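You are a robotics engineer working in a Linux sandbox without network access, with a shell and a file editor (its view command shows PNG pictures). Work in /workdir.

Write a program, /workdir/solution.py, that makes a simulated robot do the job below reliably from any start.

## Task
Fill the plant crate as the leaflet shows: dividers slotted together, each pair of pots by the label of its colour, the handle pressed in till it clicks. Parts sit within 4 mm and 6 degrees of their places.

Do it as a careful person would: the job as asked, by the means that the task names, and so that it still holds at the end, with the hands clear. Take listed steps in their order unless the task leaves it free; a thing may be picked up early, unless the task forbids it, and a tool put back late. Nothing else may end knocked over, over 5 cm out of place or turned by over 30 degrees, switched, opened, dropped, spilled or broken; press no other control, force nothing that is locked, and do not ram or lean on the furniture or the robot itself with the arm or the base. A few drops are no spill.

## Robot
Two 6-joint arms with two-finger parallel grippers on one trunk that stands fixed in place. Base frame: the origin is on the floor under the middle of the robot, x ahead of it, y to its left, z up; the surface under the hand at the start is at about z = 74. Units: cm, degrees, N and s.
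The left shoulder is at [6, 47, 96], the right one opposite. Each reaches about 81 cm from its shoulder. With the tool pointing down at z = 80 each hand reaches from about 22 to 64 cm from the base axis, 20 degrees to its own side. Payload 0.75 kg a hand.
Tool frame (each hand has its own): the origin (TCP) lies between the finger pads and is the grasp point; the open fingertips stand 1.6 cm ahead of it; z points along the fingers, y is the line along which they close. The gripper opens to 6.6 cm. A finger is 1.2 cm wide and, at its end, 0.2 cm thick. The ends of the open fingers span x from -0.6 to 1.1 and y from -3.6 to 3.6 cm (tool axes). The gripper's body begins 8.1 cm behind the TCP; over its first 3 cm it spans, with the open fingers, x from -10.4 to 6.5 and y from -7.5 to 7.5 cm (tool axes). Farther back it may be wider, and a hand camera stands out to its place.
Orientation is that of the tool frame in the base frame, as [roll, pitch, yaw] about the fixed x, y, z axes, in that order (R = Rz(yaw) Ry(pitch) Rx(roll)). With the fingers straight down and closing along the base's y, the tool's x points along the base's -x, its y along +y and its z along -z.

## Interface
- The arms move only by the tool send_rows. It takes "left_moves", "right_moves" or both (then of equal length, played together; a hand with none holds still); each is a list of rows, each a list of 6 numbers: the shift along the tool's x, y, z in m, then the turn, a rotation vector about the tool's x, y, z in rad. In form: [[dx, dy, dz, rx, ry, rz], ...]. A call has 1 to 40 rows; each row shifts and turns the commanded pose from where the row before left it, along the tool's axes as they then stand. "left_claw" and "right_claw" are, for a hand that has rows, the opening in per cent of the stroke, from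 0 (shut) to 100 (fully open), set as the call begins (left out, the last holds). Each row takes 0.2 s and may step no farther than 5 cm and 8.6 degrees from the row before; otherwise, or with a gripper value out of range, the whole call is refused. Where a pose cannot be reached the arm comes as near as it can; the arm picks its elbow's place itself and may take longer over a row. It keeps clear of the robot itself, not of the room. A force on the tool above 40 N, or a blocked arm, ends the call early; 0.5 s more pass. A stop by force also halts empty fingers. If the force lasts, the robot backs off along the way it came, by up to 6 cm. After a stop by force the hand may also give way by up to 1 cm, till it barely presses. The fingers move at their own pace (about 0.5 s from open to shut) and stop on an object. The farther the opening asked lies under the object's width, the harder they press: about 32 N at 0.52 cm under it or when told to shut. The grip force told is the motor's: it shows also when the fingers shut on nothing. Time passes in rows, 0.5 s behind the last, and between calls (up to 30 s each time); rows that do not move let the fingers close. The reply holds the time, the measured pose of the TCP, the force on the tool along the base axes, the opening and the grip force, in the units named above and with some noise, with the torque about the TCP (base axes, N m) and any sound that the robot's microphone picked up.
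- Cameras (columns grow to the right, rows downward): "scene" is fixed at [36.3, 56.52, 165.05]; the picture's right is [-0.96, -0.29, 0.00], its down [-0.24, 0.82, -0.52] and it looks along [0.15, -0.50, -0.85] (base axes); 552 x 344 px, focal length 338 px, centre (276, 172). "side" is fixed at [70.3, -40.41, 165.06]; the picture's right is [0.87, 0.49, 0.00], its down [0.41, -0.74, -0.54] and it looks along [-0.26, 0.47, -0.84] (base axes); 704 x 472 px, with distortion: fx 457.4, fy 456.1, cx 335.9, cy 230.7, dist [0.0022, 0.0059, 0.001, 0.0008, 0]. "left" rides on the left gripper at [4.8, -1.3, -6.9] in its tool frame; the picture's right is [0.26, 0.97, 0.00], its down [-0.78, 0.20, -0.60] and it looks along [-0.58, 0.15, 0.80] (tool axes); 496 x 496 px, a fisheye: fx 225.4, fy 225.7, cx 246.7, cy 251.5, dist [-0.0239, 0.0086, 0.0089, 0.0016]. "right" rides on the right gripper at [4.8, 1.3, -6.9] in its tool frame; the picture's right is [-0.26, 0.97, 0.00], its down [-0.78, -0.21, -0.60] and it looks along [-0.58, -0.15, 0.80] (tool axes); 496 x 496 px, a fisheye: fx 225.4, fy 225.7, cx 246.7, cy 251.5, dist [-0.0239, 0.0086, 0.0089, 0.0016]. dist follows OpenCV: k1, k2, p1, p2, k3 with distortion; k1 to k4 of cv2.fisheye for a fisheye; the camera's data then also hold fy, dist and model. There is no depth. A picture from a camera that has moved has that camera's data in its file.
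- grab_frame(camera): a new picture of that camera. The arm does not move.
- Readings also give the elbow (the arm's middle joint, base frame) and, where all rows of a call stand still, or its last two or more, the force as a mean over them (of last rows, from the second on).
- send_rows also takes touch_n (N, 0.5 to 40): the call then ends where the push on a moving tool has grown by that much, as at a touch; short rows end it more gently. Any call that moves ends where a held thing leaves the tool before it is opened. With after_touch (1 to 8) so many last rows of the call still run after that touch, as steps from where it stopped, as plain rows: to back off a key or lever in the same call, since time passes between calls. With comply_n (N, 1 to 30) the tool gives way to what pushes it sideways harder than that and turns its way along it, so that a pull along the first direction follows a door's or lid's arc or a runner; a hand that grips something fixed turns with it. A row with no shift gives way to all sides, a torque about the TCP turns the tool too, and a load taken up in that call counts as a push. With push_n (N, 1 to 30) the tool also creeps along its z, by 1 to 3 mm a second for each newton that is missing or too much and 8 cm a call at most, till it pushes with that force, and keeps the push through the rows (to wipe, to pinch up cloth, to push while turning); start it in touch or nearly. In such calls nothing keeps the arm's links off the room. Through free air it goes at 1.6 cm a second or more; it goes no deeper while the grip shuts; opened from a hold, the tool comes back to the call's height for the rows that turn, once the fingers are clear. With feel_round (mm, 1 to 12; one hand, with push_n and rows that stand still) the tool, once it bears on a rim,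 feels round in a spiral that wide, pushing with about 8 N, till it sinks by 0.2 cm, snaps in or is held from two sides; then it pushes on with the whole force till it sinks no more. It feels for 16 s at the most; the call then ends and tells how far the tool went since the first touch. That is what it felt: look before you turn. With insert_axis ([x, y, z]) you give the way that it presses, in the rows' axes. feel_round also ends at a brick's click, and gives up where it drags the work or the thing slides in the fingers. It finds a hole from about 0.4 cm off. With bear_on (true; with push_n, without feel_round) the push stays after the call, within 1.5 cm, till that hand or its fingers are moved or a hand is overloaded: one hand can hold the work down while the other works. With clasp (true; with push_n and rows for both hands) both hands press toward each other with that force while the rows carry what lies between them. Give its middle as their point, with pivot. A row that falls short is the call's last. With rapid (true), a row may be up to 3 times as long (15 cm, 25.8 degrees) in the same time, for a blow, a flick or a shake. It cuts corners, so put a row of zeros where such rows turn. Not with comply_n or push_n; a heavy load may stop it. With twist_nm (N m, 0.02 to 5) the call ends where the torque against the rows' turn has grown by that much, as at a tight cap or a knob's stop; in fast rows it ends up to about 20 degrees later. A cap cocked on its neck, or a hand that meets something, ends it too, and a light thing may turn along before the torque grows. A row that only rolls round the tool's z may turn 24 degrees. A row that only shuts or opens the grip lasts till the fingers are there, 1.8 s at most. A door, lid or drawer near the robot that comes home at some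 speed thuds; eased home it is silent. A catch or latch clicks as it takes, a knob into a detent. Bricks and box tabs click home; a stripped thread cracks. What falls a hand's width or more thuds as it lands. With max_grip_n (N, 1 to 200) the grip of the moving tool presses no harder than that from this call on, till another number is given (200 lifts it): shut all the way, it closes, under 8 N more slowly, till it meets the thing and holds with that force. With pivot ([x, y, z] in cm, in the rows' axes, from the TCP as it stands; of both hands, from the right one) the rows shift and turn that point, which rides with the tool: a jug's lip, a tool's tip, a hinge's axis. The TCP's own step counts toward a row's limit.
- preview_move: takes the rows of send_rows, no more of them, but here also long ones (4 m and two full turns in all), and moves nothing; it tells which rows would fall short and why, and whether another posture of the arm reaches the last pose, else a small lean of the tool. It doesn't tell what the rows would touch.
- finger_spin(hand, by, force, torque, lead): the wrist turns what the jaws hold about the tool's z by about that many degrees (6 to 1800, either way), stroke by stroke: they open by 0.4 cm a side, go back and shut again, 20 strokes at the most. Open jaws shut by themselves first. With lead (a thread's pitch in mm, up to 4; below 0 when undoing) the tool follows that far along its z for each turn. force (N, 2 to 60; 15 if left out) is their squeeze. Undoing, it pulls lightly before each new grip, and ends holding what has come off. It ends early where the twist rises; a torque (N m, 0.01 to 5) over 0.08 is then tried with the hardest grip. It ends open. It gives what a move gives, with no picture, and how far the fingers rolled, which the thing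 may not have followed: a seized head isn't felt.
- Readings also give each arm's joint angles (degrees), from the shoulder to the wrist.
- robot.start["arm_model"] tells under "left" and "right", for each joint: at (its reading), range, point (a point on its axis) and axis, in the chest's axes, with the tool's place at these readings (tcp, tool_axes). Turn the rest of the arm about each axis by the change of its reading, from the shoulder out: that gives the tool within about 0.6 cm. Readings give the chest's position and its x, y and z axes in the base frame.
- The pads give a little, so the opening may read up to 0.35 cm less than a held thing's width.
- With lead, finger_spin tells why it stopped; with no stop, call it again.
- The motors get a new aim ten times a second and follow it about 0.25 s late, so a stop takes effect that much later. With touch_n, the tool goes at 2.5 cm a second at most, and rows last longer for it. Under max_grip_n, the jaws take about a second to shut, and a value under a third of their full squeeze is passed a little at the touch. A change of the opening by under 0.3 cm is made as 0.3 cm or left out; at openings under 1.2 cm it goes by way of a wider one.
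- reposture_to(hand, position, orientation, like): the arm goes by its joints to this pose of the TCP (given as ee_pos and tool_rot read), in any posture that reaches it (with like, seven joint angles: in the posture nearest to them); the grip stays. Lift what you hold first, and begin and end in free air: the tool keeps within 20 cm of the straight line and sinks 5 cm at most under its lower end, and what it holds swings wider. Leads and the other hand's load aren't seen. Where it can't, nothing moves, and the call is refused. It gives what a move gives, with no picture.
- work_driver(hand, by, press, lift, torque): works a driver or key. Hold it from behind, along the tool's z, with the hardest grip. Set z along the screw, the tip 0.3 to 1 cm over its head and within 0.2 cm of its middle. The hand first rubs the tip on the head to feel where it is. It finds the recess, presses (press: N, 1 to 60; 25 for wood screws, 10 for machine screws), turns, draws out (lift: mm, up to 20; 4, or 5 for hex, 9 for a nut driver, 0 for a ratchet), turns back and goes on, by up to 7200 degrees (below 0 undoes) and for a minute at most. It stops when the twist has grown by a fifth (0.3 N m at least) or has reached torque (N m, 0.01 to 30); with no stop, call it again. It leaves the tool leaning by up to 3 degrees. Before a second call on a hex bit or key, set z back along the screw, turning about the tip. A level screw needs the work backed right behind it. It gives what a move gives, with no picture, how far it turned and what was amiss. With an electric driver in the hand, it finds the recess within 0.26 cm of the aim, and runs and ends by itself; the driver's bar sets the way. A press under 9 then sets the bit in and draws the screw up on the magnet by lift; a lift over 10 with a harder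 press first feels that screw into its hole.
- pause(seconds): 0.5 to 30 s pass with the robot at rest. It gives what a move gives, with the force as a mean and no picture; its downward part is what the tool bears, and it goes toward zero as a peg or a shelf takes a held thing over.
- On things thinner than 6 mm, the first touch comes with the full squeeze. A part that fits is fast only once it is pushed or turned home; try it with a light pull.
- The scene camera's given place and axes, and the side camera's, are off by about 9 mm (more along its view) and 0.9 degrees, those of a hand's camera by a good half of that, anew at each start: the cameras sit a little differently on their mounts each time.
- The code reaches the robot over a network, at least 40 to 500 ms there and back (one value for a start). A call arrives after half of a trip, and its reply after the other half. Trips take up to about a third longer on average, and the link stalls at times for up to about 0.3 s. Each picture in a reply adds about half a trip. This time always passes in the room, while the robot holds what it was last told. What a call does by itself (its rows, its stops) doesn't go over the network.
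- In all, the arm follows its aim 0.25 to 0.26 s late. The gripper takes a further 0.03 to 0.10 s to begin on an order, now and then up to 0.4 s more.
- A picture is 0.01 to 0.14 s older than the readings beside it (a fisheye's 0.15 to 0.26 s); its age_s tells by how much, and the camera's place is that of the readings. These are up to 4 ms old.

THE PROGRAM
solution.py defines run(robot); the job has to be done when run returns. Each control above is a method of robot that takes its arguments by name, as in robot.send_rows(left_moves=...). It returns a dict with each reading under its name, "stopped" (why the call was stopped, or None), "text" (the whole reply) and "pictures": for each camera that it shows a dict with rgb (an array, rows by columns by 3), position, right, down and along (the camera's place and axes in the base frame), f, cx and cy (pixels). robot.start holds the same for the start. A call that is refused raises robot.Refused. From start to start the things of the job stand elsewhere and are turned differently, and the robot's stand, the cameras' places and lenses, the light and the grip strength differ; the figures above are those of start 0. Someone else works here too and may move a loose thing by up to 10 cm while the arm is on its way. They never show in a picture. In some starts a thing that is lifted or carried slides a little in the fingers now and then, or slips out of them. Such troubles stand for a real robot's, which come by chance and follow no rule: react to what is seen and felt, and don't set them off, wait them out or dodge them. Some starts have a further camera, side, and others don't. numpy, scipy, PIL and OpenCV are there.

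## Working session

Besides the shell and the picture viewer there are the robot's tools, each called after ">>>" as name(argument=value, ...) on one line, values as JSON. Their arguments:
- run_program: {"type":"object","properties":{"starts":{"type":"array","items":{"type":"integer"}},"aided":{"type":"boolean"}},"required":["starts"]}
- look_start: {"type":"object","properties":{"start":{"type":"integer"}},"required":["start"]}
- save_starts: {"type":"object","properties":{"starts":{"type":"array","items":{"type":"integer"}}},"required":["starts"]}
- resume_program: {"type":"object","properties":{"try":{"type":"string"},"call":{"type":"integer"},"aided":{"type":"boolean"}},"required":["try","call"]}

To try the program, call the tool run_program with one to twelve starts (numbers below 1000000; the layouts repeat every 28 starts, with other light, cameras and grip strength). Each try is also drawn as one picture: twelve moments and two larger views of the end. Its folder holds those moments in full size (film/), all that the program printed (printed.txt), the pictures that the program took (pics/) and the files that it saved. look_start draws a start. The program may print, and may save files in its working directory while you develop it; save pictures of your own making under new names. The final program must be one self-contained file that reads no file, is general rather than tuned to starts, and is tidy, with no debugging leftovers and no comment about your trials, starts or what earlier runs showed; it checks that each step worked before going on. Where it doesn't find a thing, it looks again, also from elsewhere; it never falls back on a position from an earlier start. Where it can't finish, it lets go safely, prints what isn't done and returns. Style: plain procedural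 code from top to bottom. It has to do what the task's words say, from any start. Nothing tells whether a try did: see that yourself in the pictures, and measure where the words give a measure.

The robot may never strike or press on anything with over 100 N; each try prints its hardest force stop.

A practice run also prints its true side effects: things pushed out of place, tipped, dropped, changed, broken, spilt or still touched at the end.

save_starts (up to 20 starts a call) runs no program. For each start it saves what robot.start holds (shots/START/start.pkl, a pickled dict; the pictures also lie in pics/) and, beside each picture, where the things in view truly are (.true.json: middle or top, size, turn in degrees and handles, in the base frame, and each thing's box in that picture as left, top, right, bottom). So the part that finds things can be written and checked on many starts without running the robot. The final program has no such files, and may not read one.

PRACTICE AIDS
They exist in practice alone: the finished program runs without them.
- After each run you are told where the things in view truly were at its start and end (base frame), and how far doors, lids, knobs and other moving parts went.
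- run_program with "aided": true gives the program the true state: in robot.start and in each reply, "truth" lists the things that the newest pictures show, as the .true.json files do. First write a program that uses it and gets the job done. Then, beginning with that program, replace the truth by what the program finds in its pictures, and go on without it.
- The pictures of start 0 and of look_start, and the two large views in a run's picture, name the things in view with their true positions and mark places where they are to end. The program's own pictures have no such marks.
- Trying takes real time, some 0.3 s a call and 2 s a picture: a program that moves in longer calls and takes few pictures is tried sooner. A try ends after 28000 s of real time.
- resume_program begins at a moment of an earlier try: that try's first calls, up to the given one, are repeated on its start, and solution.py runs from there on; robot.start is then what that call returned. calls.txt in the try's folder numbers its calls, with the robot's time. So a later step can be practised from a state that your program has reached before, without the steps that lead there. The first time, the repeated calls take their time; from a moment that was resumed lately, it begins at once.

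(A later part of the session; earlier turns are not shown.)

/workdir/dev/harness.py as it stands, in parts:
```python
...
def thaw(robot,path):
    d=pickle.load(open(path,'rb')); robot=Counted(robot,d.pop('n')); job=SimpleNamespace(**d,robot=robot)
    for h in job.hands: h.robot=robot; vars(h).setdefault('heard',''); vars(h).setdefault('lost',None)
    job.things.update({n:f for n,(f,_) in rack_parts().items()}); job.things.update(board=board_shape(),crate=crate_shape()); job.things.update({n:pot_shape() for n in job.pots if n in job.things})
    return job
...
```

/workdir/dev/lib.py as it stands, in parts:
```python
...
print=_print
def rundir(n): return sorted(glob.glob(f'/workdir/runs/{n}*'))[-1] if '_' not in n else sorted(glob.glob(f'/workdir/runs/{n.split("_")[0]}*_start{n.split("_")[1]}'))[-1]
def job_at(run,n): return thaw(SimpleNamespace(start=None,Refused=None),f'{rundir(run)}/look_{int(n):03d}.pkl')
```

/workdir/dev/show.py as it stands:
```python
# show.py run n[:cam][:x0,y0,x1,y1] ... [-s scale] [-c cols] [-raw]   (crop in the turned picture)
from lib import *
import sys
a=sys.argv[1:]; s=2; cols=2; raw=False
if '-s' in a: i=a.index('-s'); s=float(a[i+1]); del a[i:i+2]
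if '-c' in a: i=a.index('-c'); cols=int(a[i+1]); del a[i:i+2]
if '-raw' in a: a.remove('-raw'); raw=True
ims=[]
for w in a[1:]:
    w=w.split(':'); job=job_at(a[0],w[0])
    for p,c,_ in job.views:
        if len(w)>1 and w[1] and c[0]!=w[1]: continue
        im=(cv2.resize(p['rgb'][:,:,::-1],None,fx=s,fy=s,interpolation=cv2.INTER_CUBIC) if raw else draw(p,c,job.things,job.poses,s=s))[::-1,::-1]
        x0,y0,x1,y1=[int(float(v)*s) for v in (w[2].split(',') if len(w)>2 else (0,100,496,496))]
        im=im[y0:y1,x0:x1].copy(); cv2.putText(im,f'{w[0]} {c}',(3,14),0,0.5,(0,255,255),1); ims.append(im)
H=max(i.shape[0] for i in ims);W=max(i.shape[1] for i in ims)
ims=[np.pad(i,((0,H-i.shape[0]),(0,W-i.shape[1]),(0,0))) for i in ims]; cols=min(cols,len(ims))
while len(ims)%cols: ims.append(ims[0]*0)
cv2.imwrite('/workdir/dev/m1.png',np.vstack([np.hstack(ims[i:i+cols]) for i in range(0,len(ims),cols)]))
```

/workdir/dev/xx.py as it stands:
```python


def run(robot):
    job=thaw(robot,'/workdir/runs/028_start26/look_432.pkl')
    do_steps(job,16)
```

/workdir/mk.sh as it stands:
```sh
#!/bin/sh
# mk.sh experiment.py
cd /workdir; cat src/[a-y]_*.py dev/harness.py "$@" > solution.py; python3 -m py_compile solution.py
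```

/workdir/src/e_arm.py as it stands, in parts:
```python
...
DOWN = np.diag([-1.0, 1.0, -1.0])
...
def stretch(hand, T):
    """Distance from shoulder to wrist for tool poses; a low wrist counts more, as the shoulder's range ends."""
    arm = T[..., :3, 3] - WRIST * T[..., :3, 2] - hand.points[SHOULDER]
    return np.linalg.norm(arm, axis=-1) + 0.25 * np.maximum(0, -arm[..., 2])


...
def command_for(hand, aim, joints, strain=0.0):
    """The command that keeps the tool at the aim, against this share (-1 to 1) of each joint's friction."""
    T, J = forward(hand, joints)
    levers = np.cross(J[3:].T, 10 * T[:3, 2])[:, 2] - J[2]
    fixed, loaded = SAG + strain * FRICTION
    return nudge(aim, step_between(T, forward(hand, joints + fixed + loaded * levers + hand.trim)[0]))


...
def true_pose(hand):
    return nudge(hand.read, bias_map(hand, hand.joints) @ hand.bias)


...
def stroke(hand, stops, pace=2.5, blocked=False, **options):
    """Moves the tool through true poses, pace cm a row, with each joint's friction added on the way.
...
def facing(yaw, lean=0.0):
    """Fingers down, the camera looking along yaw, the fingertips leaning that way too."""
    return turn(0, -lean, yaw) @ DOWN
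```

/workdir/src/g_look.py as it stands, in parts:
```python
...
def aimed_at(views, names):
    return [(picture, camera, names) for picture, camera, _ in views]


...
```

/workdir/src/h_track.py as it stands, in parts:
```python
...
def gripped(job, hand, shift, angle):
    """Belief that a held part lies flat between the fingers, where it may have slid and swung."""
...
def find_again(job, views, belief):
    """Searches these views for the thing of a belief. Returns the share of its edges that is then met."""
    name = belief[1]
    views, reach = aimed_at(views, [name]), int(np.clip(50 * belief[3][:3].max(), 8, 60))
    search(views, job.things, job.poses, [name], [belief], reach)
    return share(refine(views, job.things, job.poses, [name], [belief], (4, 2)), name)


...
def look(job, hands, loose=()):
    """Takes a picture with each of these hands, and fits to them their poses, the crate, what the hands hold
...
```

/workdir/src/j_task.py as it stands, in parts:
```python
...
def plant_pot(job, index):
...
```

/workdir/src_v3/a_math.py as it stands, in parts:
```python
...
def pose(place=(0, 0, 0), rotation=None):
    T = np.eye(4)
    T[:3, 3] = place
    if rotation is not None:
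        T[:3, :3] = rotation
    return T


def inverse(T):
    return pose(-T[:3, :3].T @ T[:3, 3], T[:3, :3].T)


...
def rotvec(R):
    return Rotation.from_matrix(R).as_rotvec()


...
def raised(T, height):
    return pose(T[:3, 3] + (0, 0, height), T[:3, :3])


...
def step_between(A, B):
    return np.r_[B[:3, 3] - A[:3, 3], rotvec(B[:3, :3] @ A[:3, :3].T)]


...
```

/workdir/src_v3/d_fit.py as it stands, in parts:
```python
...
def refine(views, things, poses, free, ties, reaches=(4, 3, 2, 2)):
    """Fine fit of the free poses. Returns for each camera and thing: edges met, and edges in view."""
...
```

```bash
cd /workdir; for s in 4 6 8 16; do echo "=== $s"; grep -B7 -A16 -m1 "held thing left" runs/032_start$s/log.txt | grep -v "KEY" | cut -c1-130; done; grep -n -i -B1 -A3 "left the tool" runs/032_start8/calls.txt | cut -c1-400 | head; sed -n 145,148p runs/032_start8/calls.txt | cut -c1-300
```

```text
=== 4
  look 129 r:board 156/212 r:crate 168/173 r:pot 54/82
pot 2 seated [-1.33  1.55  0.06 -0.05 -0.   -0.08]
STEP 6 purple pot checkpoint 129
  look 131 r:board 28/28 r:pot 72/79
   grasp miss [-0.62  0.32  1.   -0.19  0.42  0.27]
   gap 4.45
  look 134 r:board 21/21 r:pot 55/75
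  STOP 135 stopped in row 7 (right hand): the held thing left the tool; the commanded pose is now the measured one
TROUBLE 135 the pot 5 slipped out of the fingers
checkpoint 135
  pot? [ 16. -32.] 0.77 0.35 [ 15.66 -31.18   0.89] 0.18
  pot? [ 13. -32.] 0.52 0.74 [ 14.2  -31.97   2.13] 1.0
pot 5 [ 14.2  -31.97  -0.07] 1.0 [94.  0.  0.]
  look 137 r:board 30/30 r:pot 5/81
TROUBLE 137 the pot 5 is not where it was
checkpoint 137
  look 139 r:board 109/112 r:crate 57/58
  look 141 r:board 45/46
  look 143 r:board 119/125 r:crate 233/242
  look 146 l:board 207/270 l:crate 297/302
  look 149 r:board 101/109 r:crate 143/155
  look 152 l:board 269/351 l:crate 91/92
  look 155 r:board 79/81 r:crate 180/199
=== 6
  look 156 r:board 238/249 r:crate 248/254 r:pot 59/81
pot 5 seated [ 0.42  0.77  0.07 -0.   -0.03  0.05]
STEP 9 green pot checkpoint 156
  look 158 r:board 55/57 r:crate 41/41 r:pot 72/81
   grasp miss [ 0.4   1.75  2.25  0.18 -0.39  0.16]
   gap 4.44
  look 161 r:board 37/38 r:crate 8/8 r:pot 54/74
  STOP 162 stopped in row 6 (right hand): the held thing left the tool; the commanded pose is now the measured one
TROUBLE 162 the pot 3 slipped out of the fingers
checkpoint 162
  pot? [ -9. -24.] 0.56 0.68 [ -8.87 -24.6    2.21] 1.0
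pot 3 [ -8.87 -24.6    0.01] 1.0 [ 0.  0. 73.]
  look 164 r:board 56/58 r:crate 65/65 r:pot 3/81
TROUBLE 164 the pot 3 is not where it was
checkpoint 164
  pot? [ -8. -28.] 0.6 0.64 [ -7.1  -27.51   2.06] 0.18
pot 3 [ -8.2  -25.65   1.66] 0.18 [ 0.  0. 49.]
  look 166 r:board 29/32 r:pot 54/79
   grasp miss [ 0.9   0.95  1.69  0.32 -0.19  0.03]
   gap 4.44
  look 172 r:board 14/19 r:pot 35/64
  look 174 r:board 27/31 r:pot 34/64
  look 179 r:board 58/67 r:crate 115/120
=== 8
  look 141 r:board 185/259 r:crate 201/204 r:pot 52/81
pot 4 seated [ 0.75  0.96  0.09 -0.05  0.02  0.01]
STEP 7 purple pot checkpoint 141
  look 143 r:board 52/52 r:pot 72/79
   grasp miss [ 2.06  1.14 -0.14 -0.03 -0.1  -0.23]
   gap 4.41
  look 146 r:board 26/26 r:pot 61/74
  STOP 147 stopped in row 5 (right hand): the held thing left the tool; the commanded pose is now the measured one
TROUBLE 147 the pot 5 slipped out of the fingers
checkpoint 147
  pot? [ -8. -39.] 0.74 0.27 [ -8.33 -39.82   2.1 ] 0.18
  pot? [-11. -39.] 0.39 0.7 [ -9.9  -39.12   2.15] 1.0
pot 5 [ -9.9  -39.12  -0.05] 1.0 [ 0. 86.  0.]
  look 149 r:board 25/25 r:pot 76/81
   grasp miss [ 2.14  0.9   3.65  0.12 -0.47 -0.19]
   gap 4.44
  look 155 r:board 16/16 r:pot 55/73
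  look 157 r:board 69/82 r:crate 115/117 r:pot 45/73
  look 162 r:board 60/76 r:crate 82/84 r:pot 49/73
   pot over [ 2.42 -0.54  4.88]
  look 167 r:board 61/77 r:crate 84/88 r:pot 50/73
   pot over [ 1.33 -0.22  5.68]
  look 171 r:board 134/159 r:crate 177/179 r:pot 66/80
=== 16
  look 121 r:board 150/178 r:crate 183/187 r:pot 49/83
pot 5 seated [ 0.73 -0.16  0.07 -0.03 -0.03 -0.02]
STEP 6 purple pot checkpoint 121
  look 123 r:board 26/26 r:crate 88/96 r:pot 72/81
   grasp miss [ 1.88  0.75  1.85  0.18 -0.21 -0.02]
   gap 4.43
  look 128 r:board 16/16 r:crate 30/30 r:pot 55/72
  STOP 129 stopped in row 6 (right hand): the held thing left the tool; the commanded pose is now the measured one
TROUBLE 129 the right hand has met something on its way
checkpoint 129
TROUBLE 130 the pot 3 slipped out of the fingers
checkpoint 130
  pot? [  2. -25.] 0.71 0.79 [  1.16 -25.42   2.18] 1.0
pot 3 [  1.16 -25.42  -0.02] 1.0 [76.  0.  0.]
  look 132 r:board 28/28 r:crate 125/136 r:pot 71/81
   grasp miss [ 2.47  1.56  9.16  0.69 -0.59  0.03]
TROUBLE 138 the fingers missed the pot 3
checkpoint 138
  look 140 r:board 28/28 r:crate 111/119 r:pot 72/81
   grasp miss [ 0.86  0.73  5.41  0.26 -0.39  0.08]
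   gap 4.43
  look 146 r:board 17/17 r:crate 36/36 r:pot 52/72
  look 148 r:board 154/199 r:crate 132/144 r:pot 52/72
145 246.1 s send_rows
146 246.2 s grab_frame
147 249.2 s send_rows
148 252.3 s send_rows
```

```bash
cd /workdir/dev; python3 - <<'E'
from lib import *
for s,a,b in ((4,134,135),(6,161,162),(8,146,147),(16,128,129)):
    j0,j1=job_at(f'032_{s}',a),job_at(f'032_{s}',b); h0,h1=j0.hands[1],j1.hands[1]
    print(s,'moved',h1.read[:3,3]-h0.read[:3,3],'gap',h0.gap,h1.gap,'tcp in pot',inverse(h0.grip)[:3,3],'lean',np.degrees(np.arccos(-h0.read[2,2])).round())
for s in (4,6,8,16,7,10):
    for f in sorted(glob.glob(rundir(f'032_{s}')+'/look_*.pkl')):
        j=job_at(f'032_{s}',f[-7:-4]); h=j.hands[1]
        if h.holds and np.linalg.norm(j.poses[h.holds][2,3]-j.poses['board'][2,3])<0.4: print('  ',s,f[-7:-4],h.holds,inverse(h.grip)[:3,3],np.degrees(np.arccos(-h.read[2,2])).round(),h.gap)
E
python3 show.py 032_4 134 137 -s 1.5 -raw; cp m1.png m2.png; ls ../runs/032_start4/pics | head -3
```

```text
4 moved [-5.14  7.27  7.32] gap 4.45 1.25 tcp in pot [0.03 0.   4.94] lean 8.0
6 moved [0.64 3.88 7.48] gap 4.44 2.18 tcp in pot [0.18 0.   4.92] lean 9.0
8 moved [0.74 3.25 7.87] gap 4.41 1.71 tcp in pot [0.32 0.   4.81] lean 9.0
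16 moved [-1.08  2.13  7.03] gap 4.43 2.94 tcp in pot [0.15 0.   4.91] lean 14.0
   4 018 pot 4 [0.24 0.   4.7 ] 8.0 4.42
   4 113 pot 2 [0.06 0.   4.67] 20.0 4.42
   4 134 pot 5 [0.03 0.   4.94] 8.0 4.45
   4 161 pot 1 [0.16 0.   5.07] 7.0 4.43
   4 183 pot 3 [0.31 0.   5.01] 8.0 4.43
   4 200 pot 4 [0.04 0.   4.82] 7.0 4.42
   4 215 pot 6 [0.13 0.   4.9 ] 7.0 4.42
   6 016 pot 6 [0.13 0.   4.65] 8.0 4.4
   6 105 pot 1 [0.07 0.   4.78] 20.0 4.44
   6 120 pot 4 [0.03 0.   4.68] 11.0 4.4
   6 134 pot 2 [0.09 0.   4.79] 8.0 4.4
   6 148 pot 5 [0.07 0.   4.62] 9.0 4.44
   6 161 pot 3 [0.18 0.   4.92] 9.0 4.44
   6 185 pot 3 [-0.05  0.    4.66] 8.0 4.4
   8 022 pot 3 [0.14 0.   4.73] 9.0 4.44
   8 116 pot 6 [0.1  0.   4.91] 20.0 4.44
   8 132 pot 4 [0.3  0.   4.83] 10.0 4.44
   8 146 pot 5 [0.32 0.   4.81] 9.0 4.41
   8 155 pot 2 [0.48 0.   5.21] 9.0 4.44
   8 177 pot 5 [0.24 0.   5.07] 10.0 4.41
   8 192 pot 3 [0.13 0.   4.99] 10.0 4.44
   8 207 pot 1 [0.08 0.   4.95] 9.0 4.41
   16 019 pot 4 [-0.1   0.    4.69] 23.0 4.43
   16 110 pot 5 [0.07 0.   4.8 ] 23.0 4.43
   16 128 pot 3 [0.15 0.   4.91] 14.0 4.43
   16 129 pot 3 [0.15 0.   4.91] 13.0 2.94
   16 146 pot 3 [0.2  0.   5.33] 13.0 4.43
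   7 022 pot 1 [-0.12  0.    4.59] 26.0 4.41
   7 117 pot 4 [0.22 0.   4.62] 23.0 4.43
   7 136 pot 5 [0.28 0.   4.83] 13.0 4.39
   7 150 pot 1 [0.16 0.   4.81] 11.0 4.43
   7 177 pot 2 [0.15 0.   4.82] 11.0 4.43
   7 190 pot 3 [0.31 0.   4.86] 11.0 4.43
   7 204 pot 6 [0.08 0.   4.62] 11.0 4.41
   10 018 pot 3 [0.19 0.   4.64] 9.0 4.42
   10 112 pot 3 [-0.08  0.    4.74] 27.0 4.42
   10 127 pot 4 [-0.01  0.    4.7 ] 15.0 4.42
   10 140 pot 2 [-0.09  0.    4.75] 16.0 4.42
   10 156 pot 1 [0.16 0.   4.87] 9.0 4.42
   10 170 pot 5 [0.2 0.  4.8] 9.0 4.42
   10 184 pot 6 [0.16 0.   4.79] 9.0 4.42
000_left.json
000_left.png
000_right.json
```

View /workdir/dev/m2.png

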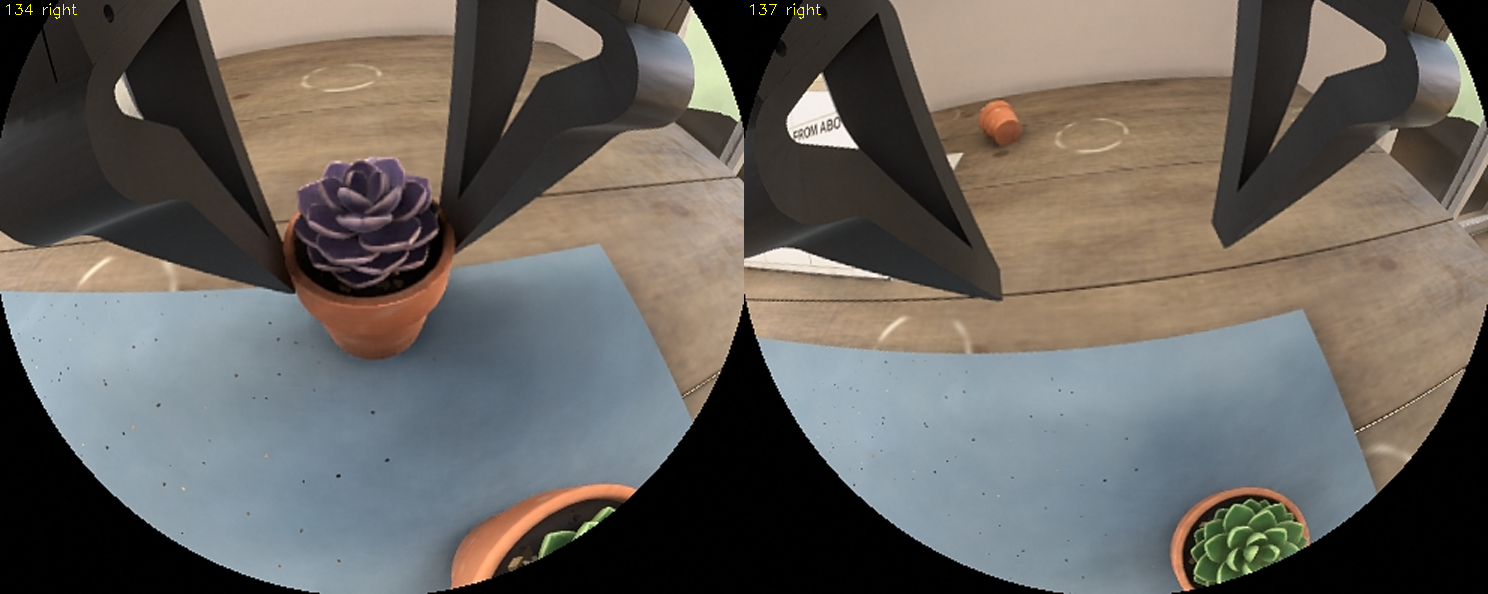

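```bash
cd /workdir; cat > dev/x13.py <<'E'


def pot_grasp(lean):
    return pose((0, 0, 3.9), facing(0, lean)) @ pose((-0.2, 0, DEEP))


def run(robot):
    global SOFT_GRIP
    SOFT_GRIP=FORCE
    job=thaw(robot,PKL)
    try:
        plant_pot(job,INDEX)
    except Trouble as t:
        print('TROUBLE',t)
    stroke(job.hands[1],[raised(true_pose(job.hands[1]),6)])
    look(job,[job.hands[1]])
E
(cat dev/x13.py; echo "PKL='/workdir/runs/032_start4/look_129.pkl'; INDEX=1; FORCE=25; DEEP=0.1") > dev/xx.py; ./mk.sh dev/xx.py
```

```text
(no output)
```

>>> resume_program(try="032_start4", call=129, aided=true)

```text
start 4: the program ran to its end; ended at 234 s after 8 calls; force stops 0; side effects: none; picture: runs/033_start4/film.png
truly, at the start (base frame, cm): short divider middle [49.5, 23.3, 76.8], turned -90.0 degrees; short divider middle [53.5, 23.3, 76.8], turned -90.0 degrees; long divider middle [57.5, 23.3, 76.8], turned -90.0 degrees; potted purple pup middle [66.6, -37.1, 78.3], turned 29.0 degrees; potted purple pup middle [52.2, -47.4, 78.3], turned 117.0 degrees; purple label middle [41.5, 15.8, 79.8], turned -90.0 degrees; potted green pup middle [45.2, -31.4, 78.3], turned 143.0 degrees; potted green pup middle [57.4, -39.9, 78.3], turned -84.0 degrees; green label middle [41.5, 30.8, 79.8], turned -90.0 degrees; potted yellow pup middle [43.0, -16.2, 78.3], turned -81.0 degrees; potted yellow pup middle [45.0, -44.7, 78.3], turned -83.0 degrees; yellow label middle [41.5, 23.3, 79.8], turned -90.0 degrees; crate handle middle [65.3, 23.3, 82.4], turned -90.0 degrees; blue potting board middle [52.5, -5.2, 76.1], turned -90.0 degrees; plant crate middle [57.0, -5.2, 77.1], turned -90.0 degrees
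truly, at the end (base frame, cm): short divider middle [43.7, -3.5, 77.1], turned 8.0 degrees; short divider middle [42.7, 3.1, 77.1], turned 8.0 degrees; long divider middle [43.2, -0.2, 77.1], turned -82.0 degrees; potted purple pup middle [73.5, -44.4, 76.2], turned -93.0 degrees; potted purple pup middle [45.4, 6.9, 78.9], turned 171.0 degrees; purple label middle [41.5, 15.8, 79.8], turned -90.0 degrees; potted green pup middle [45.2, -31.4, 78.3], turned 143.0 degrees; potted green pup middle [57.4, -39.9, 78.3], turned -84.0 degrees; green label middle [41.5, 30.8, 79.8], turned -90.0 degrees; potted yellow pup middle [43.7, -21.0, 78.3], turned -86.0 degrees; potted yellow pup middle [45.0, -44.7, 78.3], turned -83.0 degrees; yellow label middle [41.5, 23.3, 79.8], turned -90.0 degrees; crate handle middle [65.3, 23.3, 82.4], turned -90.0 degrees; plant crate middle [43.2, -0.2, 77.1], turned -82.0 degrees; blue potting board middle [52.5, -5.2, 76.1], turned -90.0 degrees; crate leaflet middle [87.1, 0.9, 87.3], turned -96.0 degrees
```

```bash
cd /workdir; cat runs/033_start4/log.txt | cut -c1-150
```

```text
  look 131 r:board 27/27 r:pot 73/79
   grasp miss [-0.5   1.31  0.92 -0.18  0.33  0.14]
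   gap 4.37
  look 134 r:board 20/20 r:pot 46/67
  STOP 135 stopped in row 5 (right hand): the held thing left the tool; the commanded pose is now the measured one
  KEY 135 stopped in row 5 (right hand) the held thing left the tool; the commanded pose is now the measured one
TROUBLE the pot 5 slipped out of the fingers
  KEY 136 right hand out of reach, approached as far as the arm can row 3 (row 3: the arm is stretched; short by 2.4 cm and 1.0 degrees)
  look 137 r:board 35/35
```

```bash
cd /workdir; grep -A32 "STEP 5 long" runs/032_start11/log.txt | grep -v "KEY.*stops" | cut -c1-150; cd dev; python3 - <<'E'
from lib import *
for s,ns in ((11,(109,112,114,116)),(9,(143,146,148))):
  for n in ns:
    try: j=job_at(f'032_{s}',n)
    except Exception as e: print(n,'none'); continue
    h=j.hands[1]
    print(s,n,h.holds,'q',np.degrees(h.joints).round(),'stretch',stretch(h,h.read).round(1),stretch(h,true_pose(h)).round(1),'lean',np.degrees(np.arccos(-true_pose(h)[2,2])).round(),'bias',np.degrees(h.bias[:6]).round(1),h.bias[6:9],'trim',np.degrees(h.trim))
    if h.holds: print('    grip',inverse(h.grip)[:3,3],Rotation.from_matrix(inverse(h.grip)[:3,:3]@DOWN.T).as_euler('xyz',degrees=True))
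E
```

```text
STEP 5 long divider checkpoint 102
  look 105 r:board 55/55 r:pot 47/57
  look 107 r:board 54/55 r:pot 48/57
   grasp miss [-2.11 -0.47 -0.86 -0.15  0.31  0.42]
   gap 4.41
  look 112 r:board 36/37 r:pot 54/71
  KEY 113 right hand out of reach, approached as far as the arm can row 16 (row 16: joint 2 at its end (1 is at the shoulder); short by 2.4 cm and 2.0
   held? (1,) 0.44
   held? (3, 1) 0.47
   held? (8, 2.5) 0.58
   SLIDE pot 6 [ 0.8  -0.15  3.62] [-0.02  0.15  0.  ]
  look 114 r:board 142/159 r:crate 200/204 r:pot 36/71
  KEY 115 right hand out of reach, approached as far as the arm can row 2 (row 2: joint 2 at its end (1 is at the shoulder); short by 1.2 cm and 1.0 d
  look 116 r:board 143/160 r:crate 197/199 r:pot 40/70
   pot over [-23.27   3.43  55.68]
  KEY 117 right hand out of reach, approached as far as the arm can row 2 (row 2: joint 2 at its end (1 is at the shoulder); short by 0.9 cm and 0.0 d
  look 118 r:board 157/177 r:crate 189/189 r:pot 42/70
   pot over [-11.14   3.61  69.17]
  KEY 119 right hand out of reach, approached as far as the arm can row 2 (row 2: joint 2 at its end (1 is at the shoulder); short by 0.4 cm and 0.0 d
  look 120 r:board 161/179 r:crate 185/188 r:pot 45/71
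   pot over [-8.97  3.64 68.07]
  KEY 121 right hand out of reach, approached as far as the arm can row 6 (row 6: joint 2 at its end (1 is at the shoulder); short by 1.0 cm and 1.0 d
  look 124 r:board 318/385 r:crate 249/252 r:pot 8/84
TROUBLE 124 the pot 6 is not to be seen in the crate
checkpoint 124
  pot? [-5. 13.] 0.4 0.28 [-4.35 13.76  2.03] 0.18
  look 126 r:board 112/116 r:crate 125/134
  look 128 r:board 48/48
  look 130 r:board 127/136 r:crate 186/219
  look 133 l:board 243/306 l:crate 306/313
  pot? [-4. 15.] 0.36 0.46 [-4.77 16.19  2.01] 0.18
  look 136 r:board 115/119 r:crate 178/187
  look 139 l:board 215/319 l:crate 187/195
109 none
11 112 pot 6 q [ 26.   8. 141.  -2.  16.  -2.] stretch 25.6 25.1 lean 16.0 bias [-1.2 -0.4  0.5  2.7 -1.2 -0.1] [-0.24  0.01  0.12] trim [ 0.18 -0.31 -0.05 -0.14 -0.04  0.2 ]
    grip [-0.15  0.    4.65] [  0.  -15.8   0. ]
11 114 pot 6 q [56. 68. 15. -2. 82. -0.] stretch 60.6 60.5 lean 18.0 bias [-1.1 -1.   0.9  2.6 -1.3 -0.2] [-0.02  0.15  0.26] trim [ 0.18 -0.31 -0.05 -0.14 -0.04  0.2 ]
    grip [-0.07  0.    5.01] [  0.   -15.95   0.  ]
11 116 pot 6 q [57. 69. 13. -3. 82.  0.] stretch 60.6 60.7 lean 16.0 bias [-1.2 -1.   0.8  2.7 -1.2 -0.3] [-0.18 -0.12 -0.99] trim [ 0.18 -0.31 -0.05 -0.14 -0.04  0.2 ]
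    grip [-0.12  0.    5.09] [  0.   -16.08   0.  ]
143 none
9 146 pot 5 q [ 14.   7. 140.   1.  39.  -0.] stretch 26.0 26.0 lean 7.0 bias [ 0.4 -0.   0.  -0.5  0.6  0.1] [-0.03 -0.08  0.04] trim [ 0.17 -0.19 -0.2  -0.08  0.07  0.16]
    grip [0.43 0.   4.75] [0.   6.69 0.  ]
9 148 pot 5 q [ 54.  68.  14.   1. 104.   1.] stretch 60.6 60.4 lean 7.0 bias [ 0.4 -0.  -0.  -0.6  0.7  0.3] [-0.11 -0.15  0.  ] trim [ 0.17 -0.19 -0.2  -0.08  0.07  0.16]
    grip [0.43 0.   4.77] [0.   6.58 0.  ]
```

```bash
cd /workdir; grep -A75 "TROUBLE 130" runs/032_start16/log.txt | grep -v "KEY.*stops" | cut -c1-130 | tail -62; cd dev; python3 - <<'E'
from lib import *
for s,ns in ((16,(110,121,123,128,130,132,138,140,146,148,161,167)),):
  for n in ns:
    try: j=job_at(f'032_{s}',n)
    except Exception as e: print(n,'none'); continue
    h=j.hands[1]
    print(s,n,h.holds,'q',np.degrees(h.joints).round(),'stretch',stretch(h,h.read).round(1),'lean',np.degrees(np.arccos(-true_pose(h)[2,2])).round(),h.bias[6:9],'trim',np.degrees(h.trim),'cmd-model',step_between(command_for(h,h.read,h.joints),h.command)*MM)
E
```

```text
TROUBLE 130 the pot 3 slipped out of the fingers
checkpoint 130
  pot? [  2. -25.] 0.71 0.79 [  1.16 -25.42   2.18] 1.0
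pot 3 [  1.16 -25.42  -0.02] 1.0 [76.  0.  0.]
  look 132 r:board 28/28 r:crate 125/136 r:pot 71/81
   grasp miss [ 2.47  1.56  9.16  0.69 -0.59  0.03]
TROUBLE 138 the fingers missed the pot 3
checkpoint 138
  look 140 r:board 28/28 r:crate 111/119 r:pot 72/81
   grasp miss [ 0.86  0.73  5.41  0.26 -0.39  0.08]
   gap 4.43
  look 146 r:board 17/17 r:crate 36/36 r:pot 52/72
  look 148 r:board 154/199 r:crate 132/144 r:pot 52/72
  look 153 r:board 156/189 r:crate 128/131 r:pot 53/72
   pot over [ 3.06 -0.87 13.35]
  look 155 r:board 145/189 r:crate 144/148 r:pot 45/72
   pot over [-1.29  0.9   6.77]
  look 159 r:board 200/254 r:crate 219/223 r:pot 57/81
pot 3 seated [ 2.18  2.4   0.07 -0.03 -0.02 -0.3 ]
TROUBLE 159 a pot stands off the middle of its cell
checkpoint 159
  look 161 r:board 142/171 r:crate 241/241 r:pot 57/82
   grasp miss [ 1.81  2.   12.24  0.62 -0.53 -0.09]
TROUBLE 167 the fingers missed the pot 3
checkpoint 167
Stopped, as the fingers missed the pot 3. Not done: purple pot, green pot, green pot, yellow pot, yellow pot, centring the pots, y
16 110 pot 5 q [ 24.  19. 124.  -8.  14.   7.] stretch 33.5 lean 22.0 [ 0.53 -0.6  -0.03] trim [ 0.01 -0.41 -0.06  0.05  0.15 -0.09] cmd-model [-0.97 -1.   -0.97  0.21  0.14 -0.02]
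16 121 None q [60. 56. 44. -4. 58.  2.] stretch 58.2 lean 22.0 [ 0.46 -0.65  0.02] trim [ 0.01 -0.25 -0.62  0.05  0.43 -0.09] cmd-model [-0.15 -0.32 -1.61 -0.1   0.18 -0.02]
16 123 None q [38. 33. 85. -4. 48.  2.] stretch 48.4 lean 13.0 [ 0.56 -0.66 -0.11] trim [ 0.07 -0.2  -0.62  0.05  0.41 -0.09] cmd-model [-0.22  0.31 -0.74  0.06 -0.09 -0.28]
16 128 pot 3 q [38. 39. 84. -4. 44.  3.] stretch 48.9 lean 13.0 [ 0.5  -0.67 -0.11] trim [ 0.06 -0.2  -0.18  0.04  0.22 -0.03] cmd-model [-1.05 -0.56 -1.21  0.01  0.09 -0.1 ]
16 130 None q [40. 36. 82. -4. 46.  3.] stretch 49.2 lean 15.0 [ 0.5  -0.67 -0.11] trim [ 0.06 -0.2  -0.18  0.04  0.22 -0.03] cmd-model [ -3.04  -1.03 -17.98  -1.17   1.26   0.05]
16 132 None q [38. 32. 84. -4. 50.  3.] stretch 48.8 lean 14.0 [ 0.53 -0.73 -0.11] trim [ 0.07 -0.04 -0.16  0.04  0.2  -0.03] cmd-model [ -2.54  -2.57 -15.56  -1.07   1.15  -0.15]
16 138 None q [38. 32. 84. -4. 50.  2.] stretch 48.9 lean 14.0 [ 0.53 -0.73 -0.11] trim [ 0.07  0.69 -0.15  0.09  0.23 -0.03] cmd-model [-1.23 -0.85 -7.77 -0.52  0.62 -0.2 ]
16 140 None q [38. 33. 84. -4. 50.  3.] stretch 48.9 lean 13.0 [ 0.53 -0.76 -0.09] trim [ 0.07  0.69 -0.05  0.02  0.24  0.09] cmd-model [-1.74 -2.93 -8.98 -0.76  0.79 -0.24]
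16 146 pot 3 q [38. 39. 83. -4. 45.  3.] stretch 49.2 lean 12.0 [ 0.53 -0.72 -0.11] trim [0.07 0.69 0.1  0.09 0.18 0.05] cmd-model [-1.14 -1.41 -6.41 -0.33  0.31 -0.09]
16 148 pot 3 q [65. 60. 32. -4. 74.  2.] stretch 59.6 lean 13.0 [ 0.46 -0.65  0.03] trim [0.07 0.69 0.1  0.09 0.34 0.05] cmd-model [ 0.86  0.69 -2.53  0.22  0.47 -0.2 ]
16 161 None q [66. 55. 42. -9. 69. 20.] stretch 58.5 lean 15.0 [ 0.45 -0.59  0.03] trim [ 0.03  0.69 -0.41  0.69  0.41 -0.11] cmd-model [-0.15 -1.03 -9.47 -0.38  0.66 -0.03]
16 167 None q [66. 55. 41. -8. 69. 20.] stretch 58.5 lean 16.0 [ 0.45 -0.59  0.03] trim [-0.04  0.69 -0.48  0.69  0.39 -0.13] cmd-model [ 0.36 -1.01 -9.27 -0.73  0.51 -0.14]
```

```bash
cd /workdir; grep -A70 "TROUBLE 164" runs/032_start6/log.txt | grep -v "KEY.*stops" | cut -c1-110 | tail -58; cd dev; python3 show.py 032_6 164 166 172 174 179 195 197 199 201 -s 0.9 -c 3
```

```text
TROUBLE 164 the pot 3 is not where it was
checkpoint 164
  pot? [ -8. -28.] 0.6 0.64 [ -7.1  -27.51   2.06] 0.18
pot 3 [ -8.2  -25.65   1.66] 0.18 [ 0.  0. 49.]
  look 166 r:board 29/32 r:pot 54/79
   grasp miss [ 0.9   0.95  1.69  0.32 -0.19  0.03]
   gap 4.44
  look 172 r:board 14/19 r:pot 35/64
  look 174 r:board 27/31 r:pot 34/64
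  look 179 r:board 58/67 r:crate 115/120
  pot? [ -7. -24.] 0.68 0.92 [ -7.45 -24.71   2.19] 1.0
pot 3 [ -7.45 -24.71  -0.01] 1.0 [ 0.  0. 90.]
  look 181 r:board 47/54 r:crate 64/64 r:pot 74/81
   grasp miss [-0.76 -1.06 -0.65 -0.15  0.1   0.17]
   gap 4.4
  look 185 r:board 26/34 r:crate 5/5 r:pot 53/68
  look 187 r:board 67/76 r:crate 168/177 r:pot 50/68
  look 189 r:board 62/70 r:crate 134/153 r:pot 37/68
   pot over [ 0.32 -0.82  5.39]
  look 193 r:board 76/86 r:crate 222/240 r:pot 65/81
pot 3 seated [ 0.41 -0.22 -0.02 -0.02 -0.04 -0.05]
STEP 10 yellow pot checkpoint 193
  look 195 r:board 51/51 r:crate 10/10 r:pot 0/81
TROUBLE 195 the pot 6 is not where it was
checkpoint 195
  look 197 r:board 106/110 r:crate 113/124
  pot? [ -1. -38.] 0.51 0.66 [  0.22 -38.52   2.03] 0.18
  look 199 r:board 47/47
  pot? [ -1. -38.] 0.48 0.6 [  0.21 -38.43   2.04] 0.18
  look 201 r:board 130/143 r:crate 262/271
  pot? [ -1. -37.] 0.49 0.51 [  0.14 -38.51   2.03] 0.18
  look 204 l:board 245/336 l:crate 289/296
  look 207 r:board 97/109 r:crate 203/204
  pot? [ -2. -37.] 0.35 0.47 [ -0.12 -38.99   2.02] 0.18
  look 210 l:board 260/340 l:crate 67/68
  look 213 r:board 105/109 r:crate 243/254
  pot? [ -2. -38.] 0.34 0.58 [  0.17 -38.39   2.03] 0.18
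TROUBLE 213 not all six pots are to be seen
checkpoint 213
```

View /workdir/dev/m1.png

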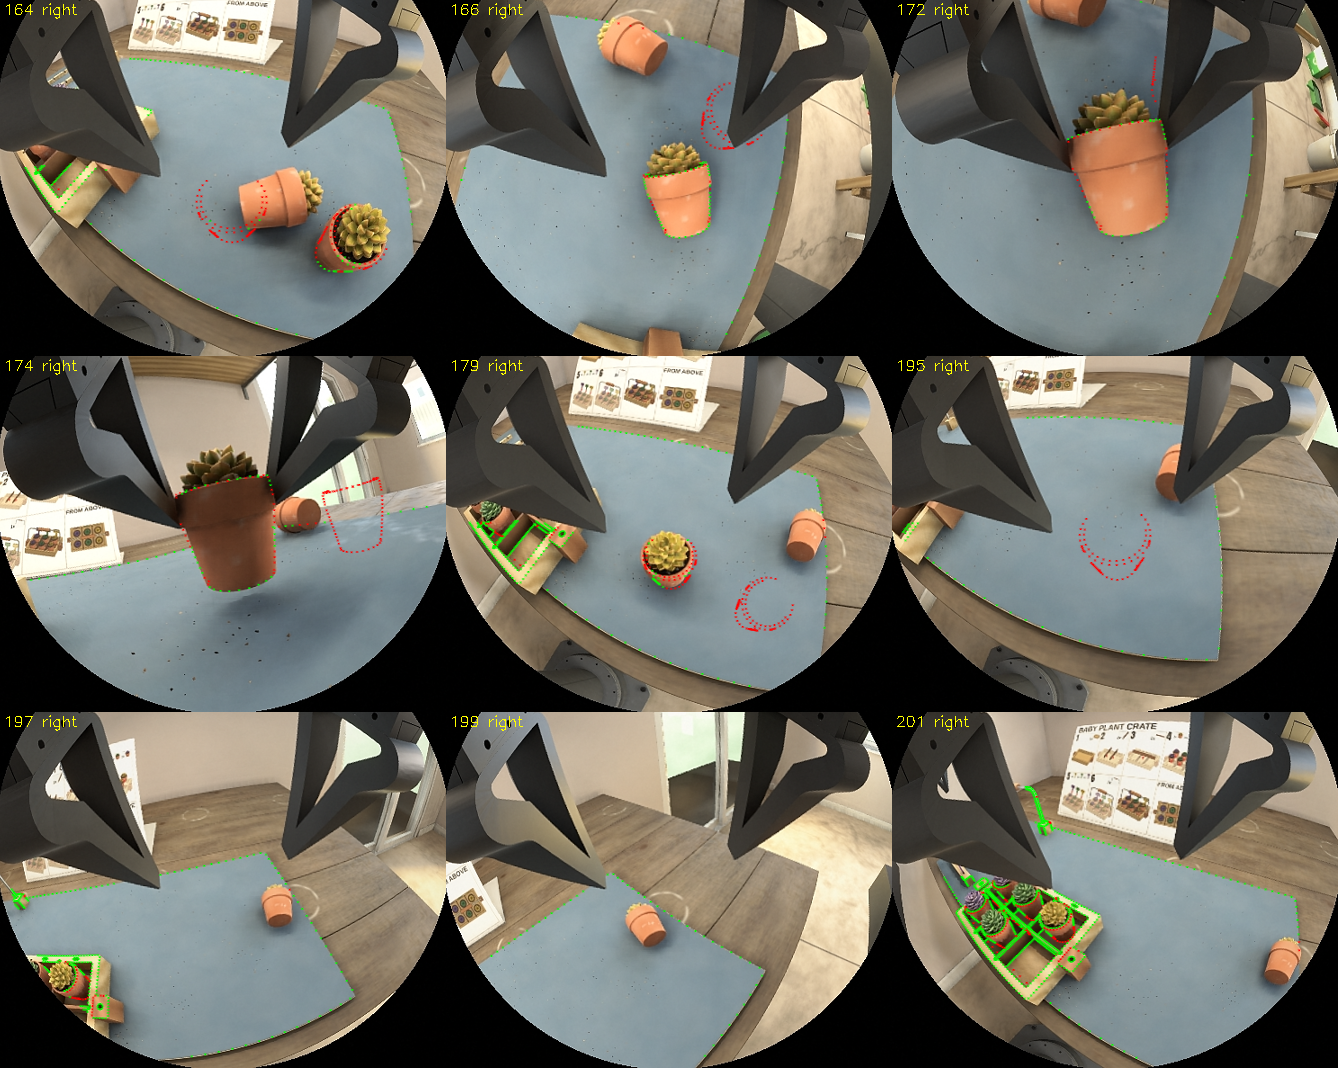

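```bash
cd /workdir; grep -A32 "STEP 14" runs/032_start15/log.txt | grep -v "KEY.*stops" | cut -c1-130
```

```text
STEP 14 green label checkpoint 267
  look 269 l:board 159/233 l:crate 24/31 l:label 103/133
   grasp miss [-0.54  0.63 -0.62  0.18  0.4   0.14]
   gap 0.18
  look 272 l:board 143/198 l:label 64/74
   SLIDE label 1 [-0.16  0.31  4.29] [-0.3   0.48  0.03]
  look 277 l:board 43/44 l:crate 185/189 l:label 81/106 r:board 83/108 r:crate 88/137 r:label 104/152
checkpoint 277
  look 279 l:board 47/51 l:crate 193/195 l:label 67/107
   hover [3.45 2.88 6.16]
   held? (1,) 0.52
   held? (3, 1) 0.56
   held? (8, 2.5) 0.61
  look 282 l:board 27/27 l:crate 172/176 l:label 38/94 r:board 89/98 r:crate 89/137 r:label 76/117
   entered [ 3.9  -0.26 -9.96]
   SLIDE label 1 [-0.08 -1.36  3.16] [-0.23  0.76  0.01]
  look 285 l:board 12/21 l:crate 147/152 l:label 38/74 r:board 82/84 r:crate 86/139 r:label 60/94
   lowered [ 5.48  5.6  -4.41]
  look 289 l:board 55/58 l:crate 168/172 l:label 66/100 r:board 78/83 r:crate 91/137 r:label 84/117
label 1 seated [ 5.32  5.47 -6.6   0.96 -1.77  0.57]
STEP 15 purple label checkpoint 289
  look 291 l:board 189/276 l:handl 162/218
   grasp miss [-0.23 -0.53 -0.98 -0.03 -0.11 -0.33]
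   gap 1.61
  look 294 l:board 96/139 l:handl 72/88
   BINDS [-4.08 -4.25  6.14  0.07  1.08 -0.17]
  look 300 l:board 77/78 l:crate 171/193 l:handl 85/102 r:board 72/83 r:crate 91/134 r:handl 100/140
checkpoint 300
  look 306 l:board 75/76 l:crate 155/186 l:handl 75/101 r:board 72/83 r:crate 90/131 r:handl 93/140
   hover [0.13 1.69 4.59 0.45 1.7  3.3 ]
  look 309 l:board 64/66 l:crate 170/189 l:handl 72/98 r:board 75/83 r:crate 87/127 r:handl 106/140
   entered [ 1.17 -1.14  0.63  0.91 -1.13 -1.12]
  look 314 l:board 75/75 l:crate 169/190 l:handl 67/97 r:board 75/83 r:crate 93/129 r:handl 100/140
```

```bash
cd /workdir/dev; python3 show.py 032_15 272:l:170,170,330,400 277:l:170,170,330,400 279:l:170,170,330,400 282:l:170,170,330,400 -s 3 -c 4
```

```text
(no output)
```

View /workdir/dev/m1.png

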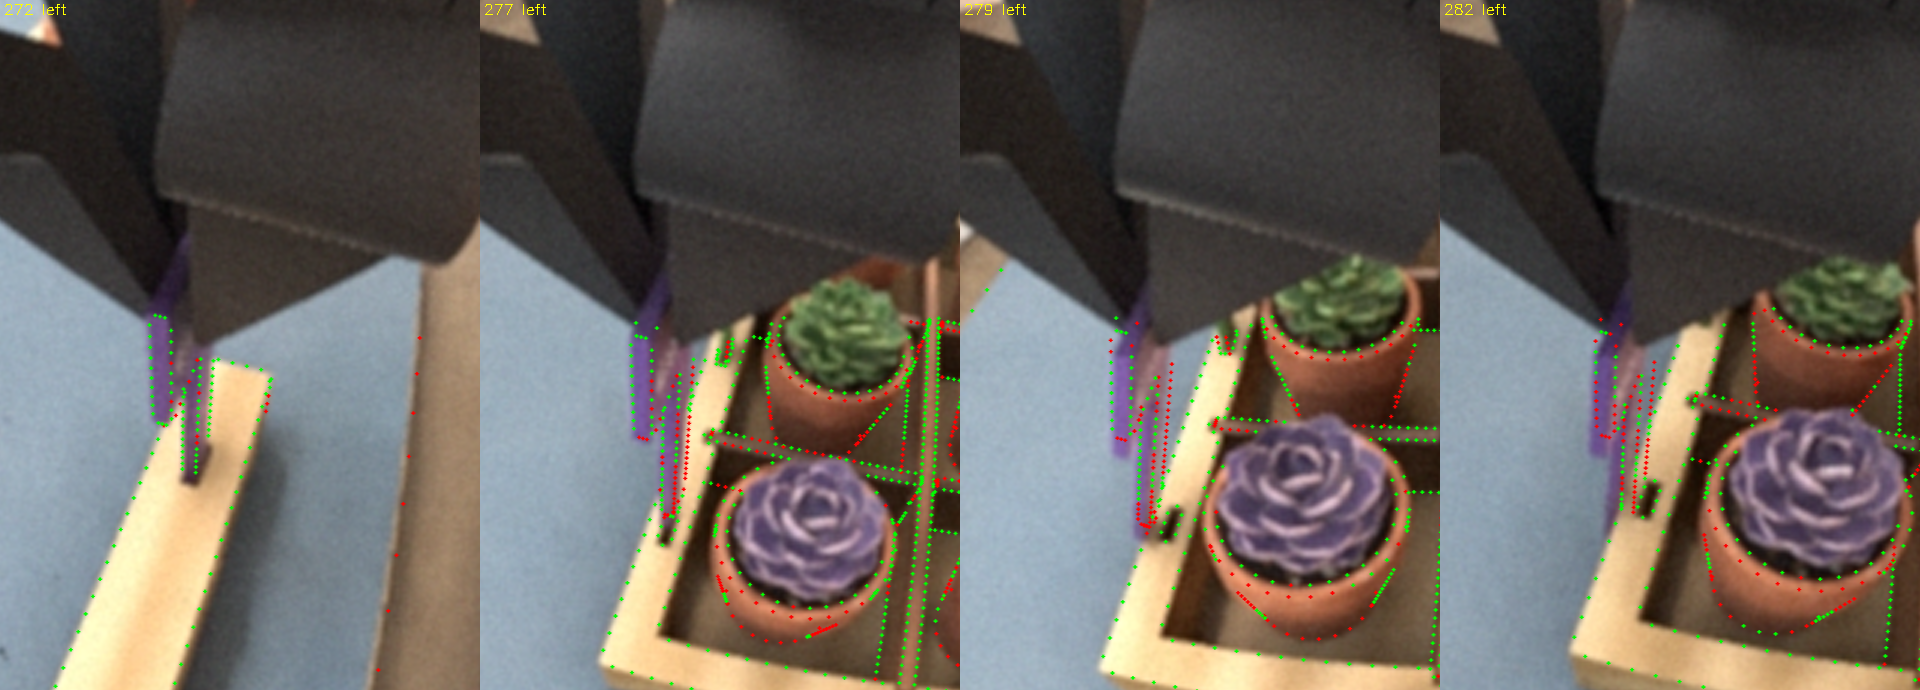

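```bash
cd /workdir/dev; cat > t_held.py <<'E'
from lib import *
import sys
run=sys.argv[1]
for n in sys.argv[2:]:
    job=job_at(run,n); hand=[h for h in job.hands if h.holds][0]; name=hand.holds
    tool=job.poses[hand.name]@inverse(hand.mount); g0=hand.grip
    print(n,name,'grip',inverse(g0)[:3,3],'ang',np.degrees(rotvec((inverse(hand.grasp)@inverse(g0))[:3,:3])))
    for slides in ((1,),(3,1),(8,2.5),(5,2,1)):
        job.poses[name]=tool@g0; t0=time.time()
        for slide in slides: met=find_again(job,job.views,gripped(job,hand,0.15*slide,1.5*slide))
        t=refine(aimed_at(job.views,[name]),job.things,dict(job.poses),[name],[gripped(job,hand,0.15*slide,1.5*slide)],(2,))
        g=inverse(tool)@job.poses[name]
        print('   ',slides,round(met,2),t,(inverse(g)[:3,3]-inverse(g0)[:3,3])*10,(step_between(g0,g)*MM)[3:],round(time.time()-t0,2))
E
python3 t_held.py 032_15 277 279 282 285;  python3 show.py 032_15 277:r:130,150,350,370 282:r:130,150,350,370 289:r:130,150,350,370 -s 3 -c 3
```

```text
277 label 1 grip [-0.    0.52  8.89] ang [-0.   -0.25  0.  ]
    (1,) 0.75 {('left', 'label 1'): (81, 106), ('right', 'label 1'): (109, 152)} [-0.19  0.26  0.43] [-0.27  0.2   0.05] 0.05
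    (3, 1) 0.76 {('left', 'label 1'): (83, 106), ('right', 'label 1'): (109, 152)} [-0.17  0.23  0.43] [-0.28  0.15  0.06] 0.08
    (8, 2.5) 0.76 {('left', 'label 1'): (80, 106), ('right', 'label 1'): (107, 150)} [-0.19  0.32  0.53] [-0.27  0.26  0.05] 0.09
    (5, 2, 1) 0.76 {('left', 'label 1'): (82, 106), ('right', 'label 1'): (108, 152)} [-0.18  0.25  0.44] [-0.28  0.18  0.06] 0.13
279 label 1 grip [-0.    0.54  8.86] ang [-0.   -2.43  0.  ]
    (1,) 0.67 {('left', 'label 1'): (70, 108)} [ 0.13 -0.33  0.41] [-0.03  2.35 -0.06] 0.02
    (3, 1) 0.57 {('left', 'label 1'): (67, 111)} [ 0.2  -1.19  1.5 ] [-0.1   1.53 -0.07] 0.04
    (8, 2.5) 0.25 {('left', 'label 1'): (27, 101)} [0.41 4.89 4.21] [ 0.3  -7.03 -0.08] 0.04
    (5, 2, 1) 0.59 {('left', 'label 1'): (67, 111)} [ 0.22 -1.23  1.56] [-0.1   1.49 -0.07] 0.06
282 label 1 grip [-0.    0.72  9.05] ang [-0.   -1.93  0.  ]
    (1,) 0.6 {('left', 'label 1'): (35, 91), ('right', 'label 1'): (85, 116)} [-0.07 -0.59  1.28] [-0.03 -0.66  0.05] 0.04
    (3, 1) 0.59 {('left', 'label 1'): (37, 92), ('right', 'label 1'): (86, 116)} [-0.11 -0.65  1.15] [-0.06 -0.61  0.05] 0.07
    (8, 2.5) 0.58 {('left', 'label 1'): (36, 93), ('right', 'label 1'): (83, 114)} [ 0.   -1.88  2.17] [-0.08 -2.27  0.01] 0.09
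    (5, 2, 1) 0.6 {('left', 'label 1'): (39, 92), ('right', 'label 1'): (88, 116)} [-0.12 -0.65  1.17] [-0.05 -0.66  0.06] 0.11
285 label 1 grip [-0.    0.59  9.37] ang [-0.   -2.69  0.  ]
    (1,) 0.64 {('left', 'label 1'): (40, 74), ('right', 'label 1'): (69, 93)} [-0.11  0.39  0.97] [-0.26  0.54  0.04] 0.04
    (3, 1) 0.64 {('left', 'label 1'): (40, 74), ('right', 'label 1'): (71, 93)} [-0.1   0.38  0.95] [-0.26  0.6   0.04] 0.06
    (8, 2.5) 0.69 {('left', 'label 1'): (44, 73), ('right', 'label 1'): (70, 93)} [-0.21  1.45  1.84] [-0.3   2.04  0.07] 0.07
    (5, 2, 1) 0.64 {('left', 'label 1'): (40, 74), ('right', 'label 1'): (70, 93)} [-0.09  0.33  0.94] [-0.26  0.53  0.03] 0.1
```

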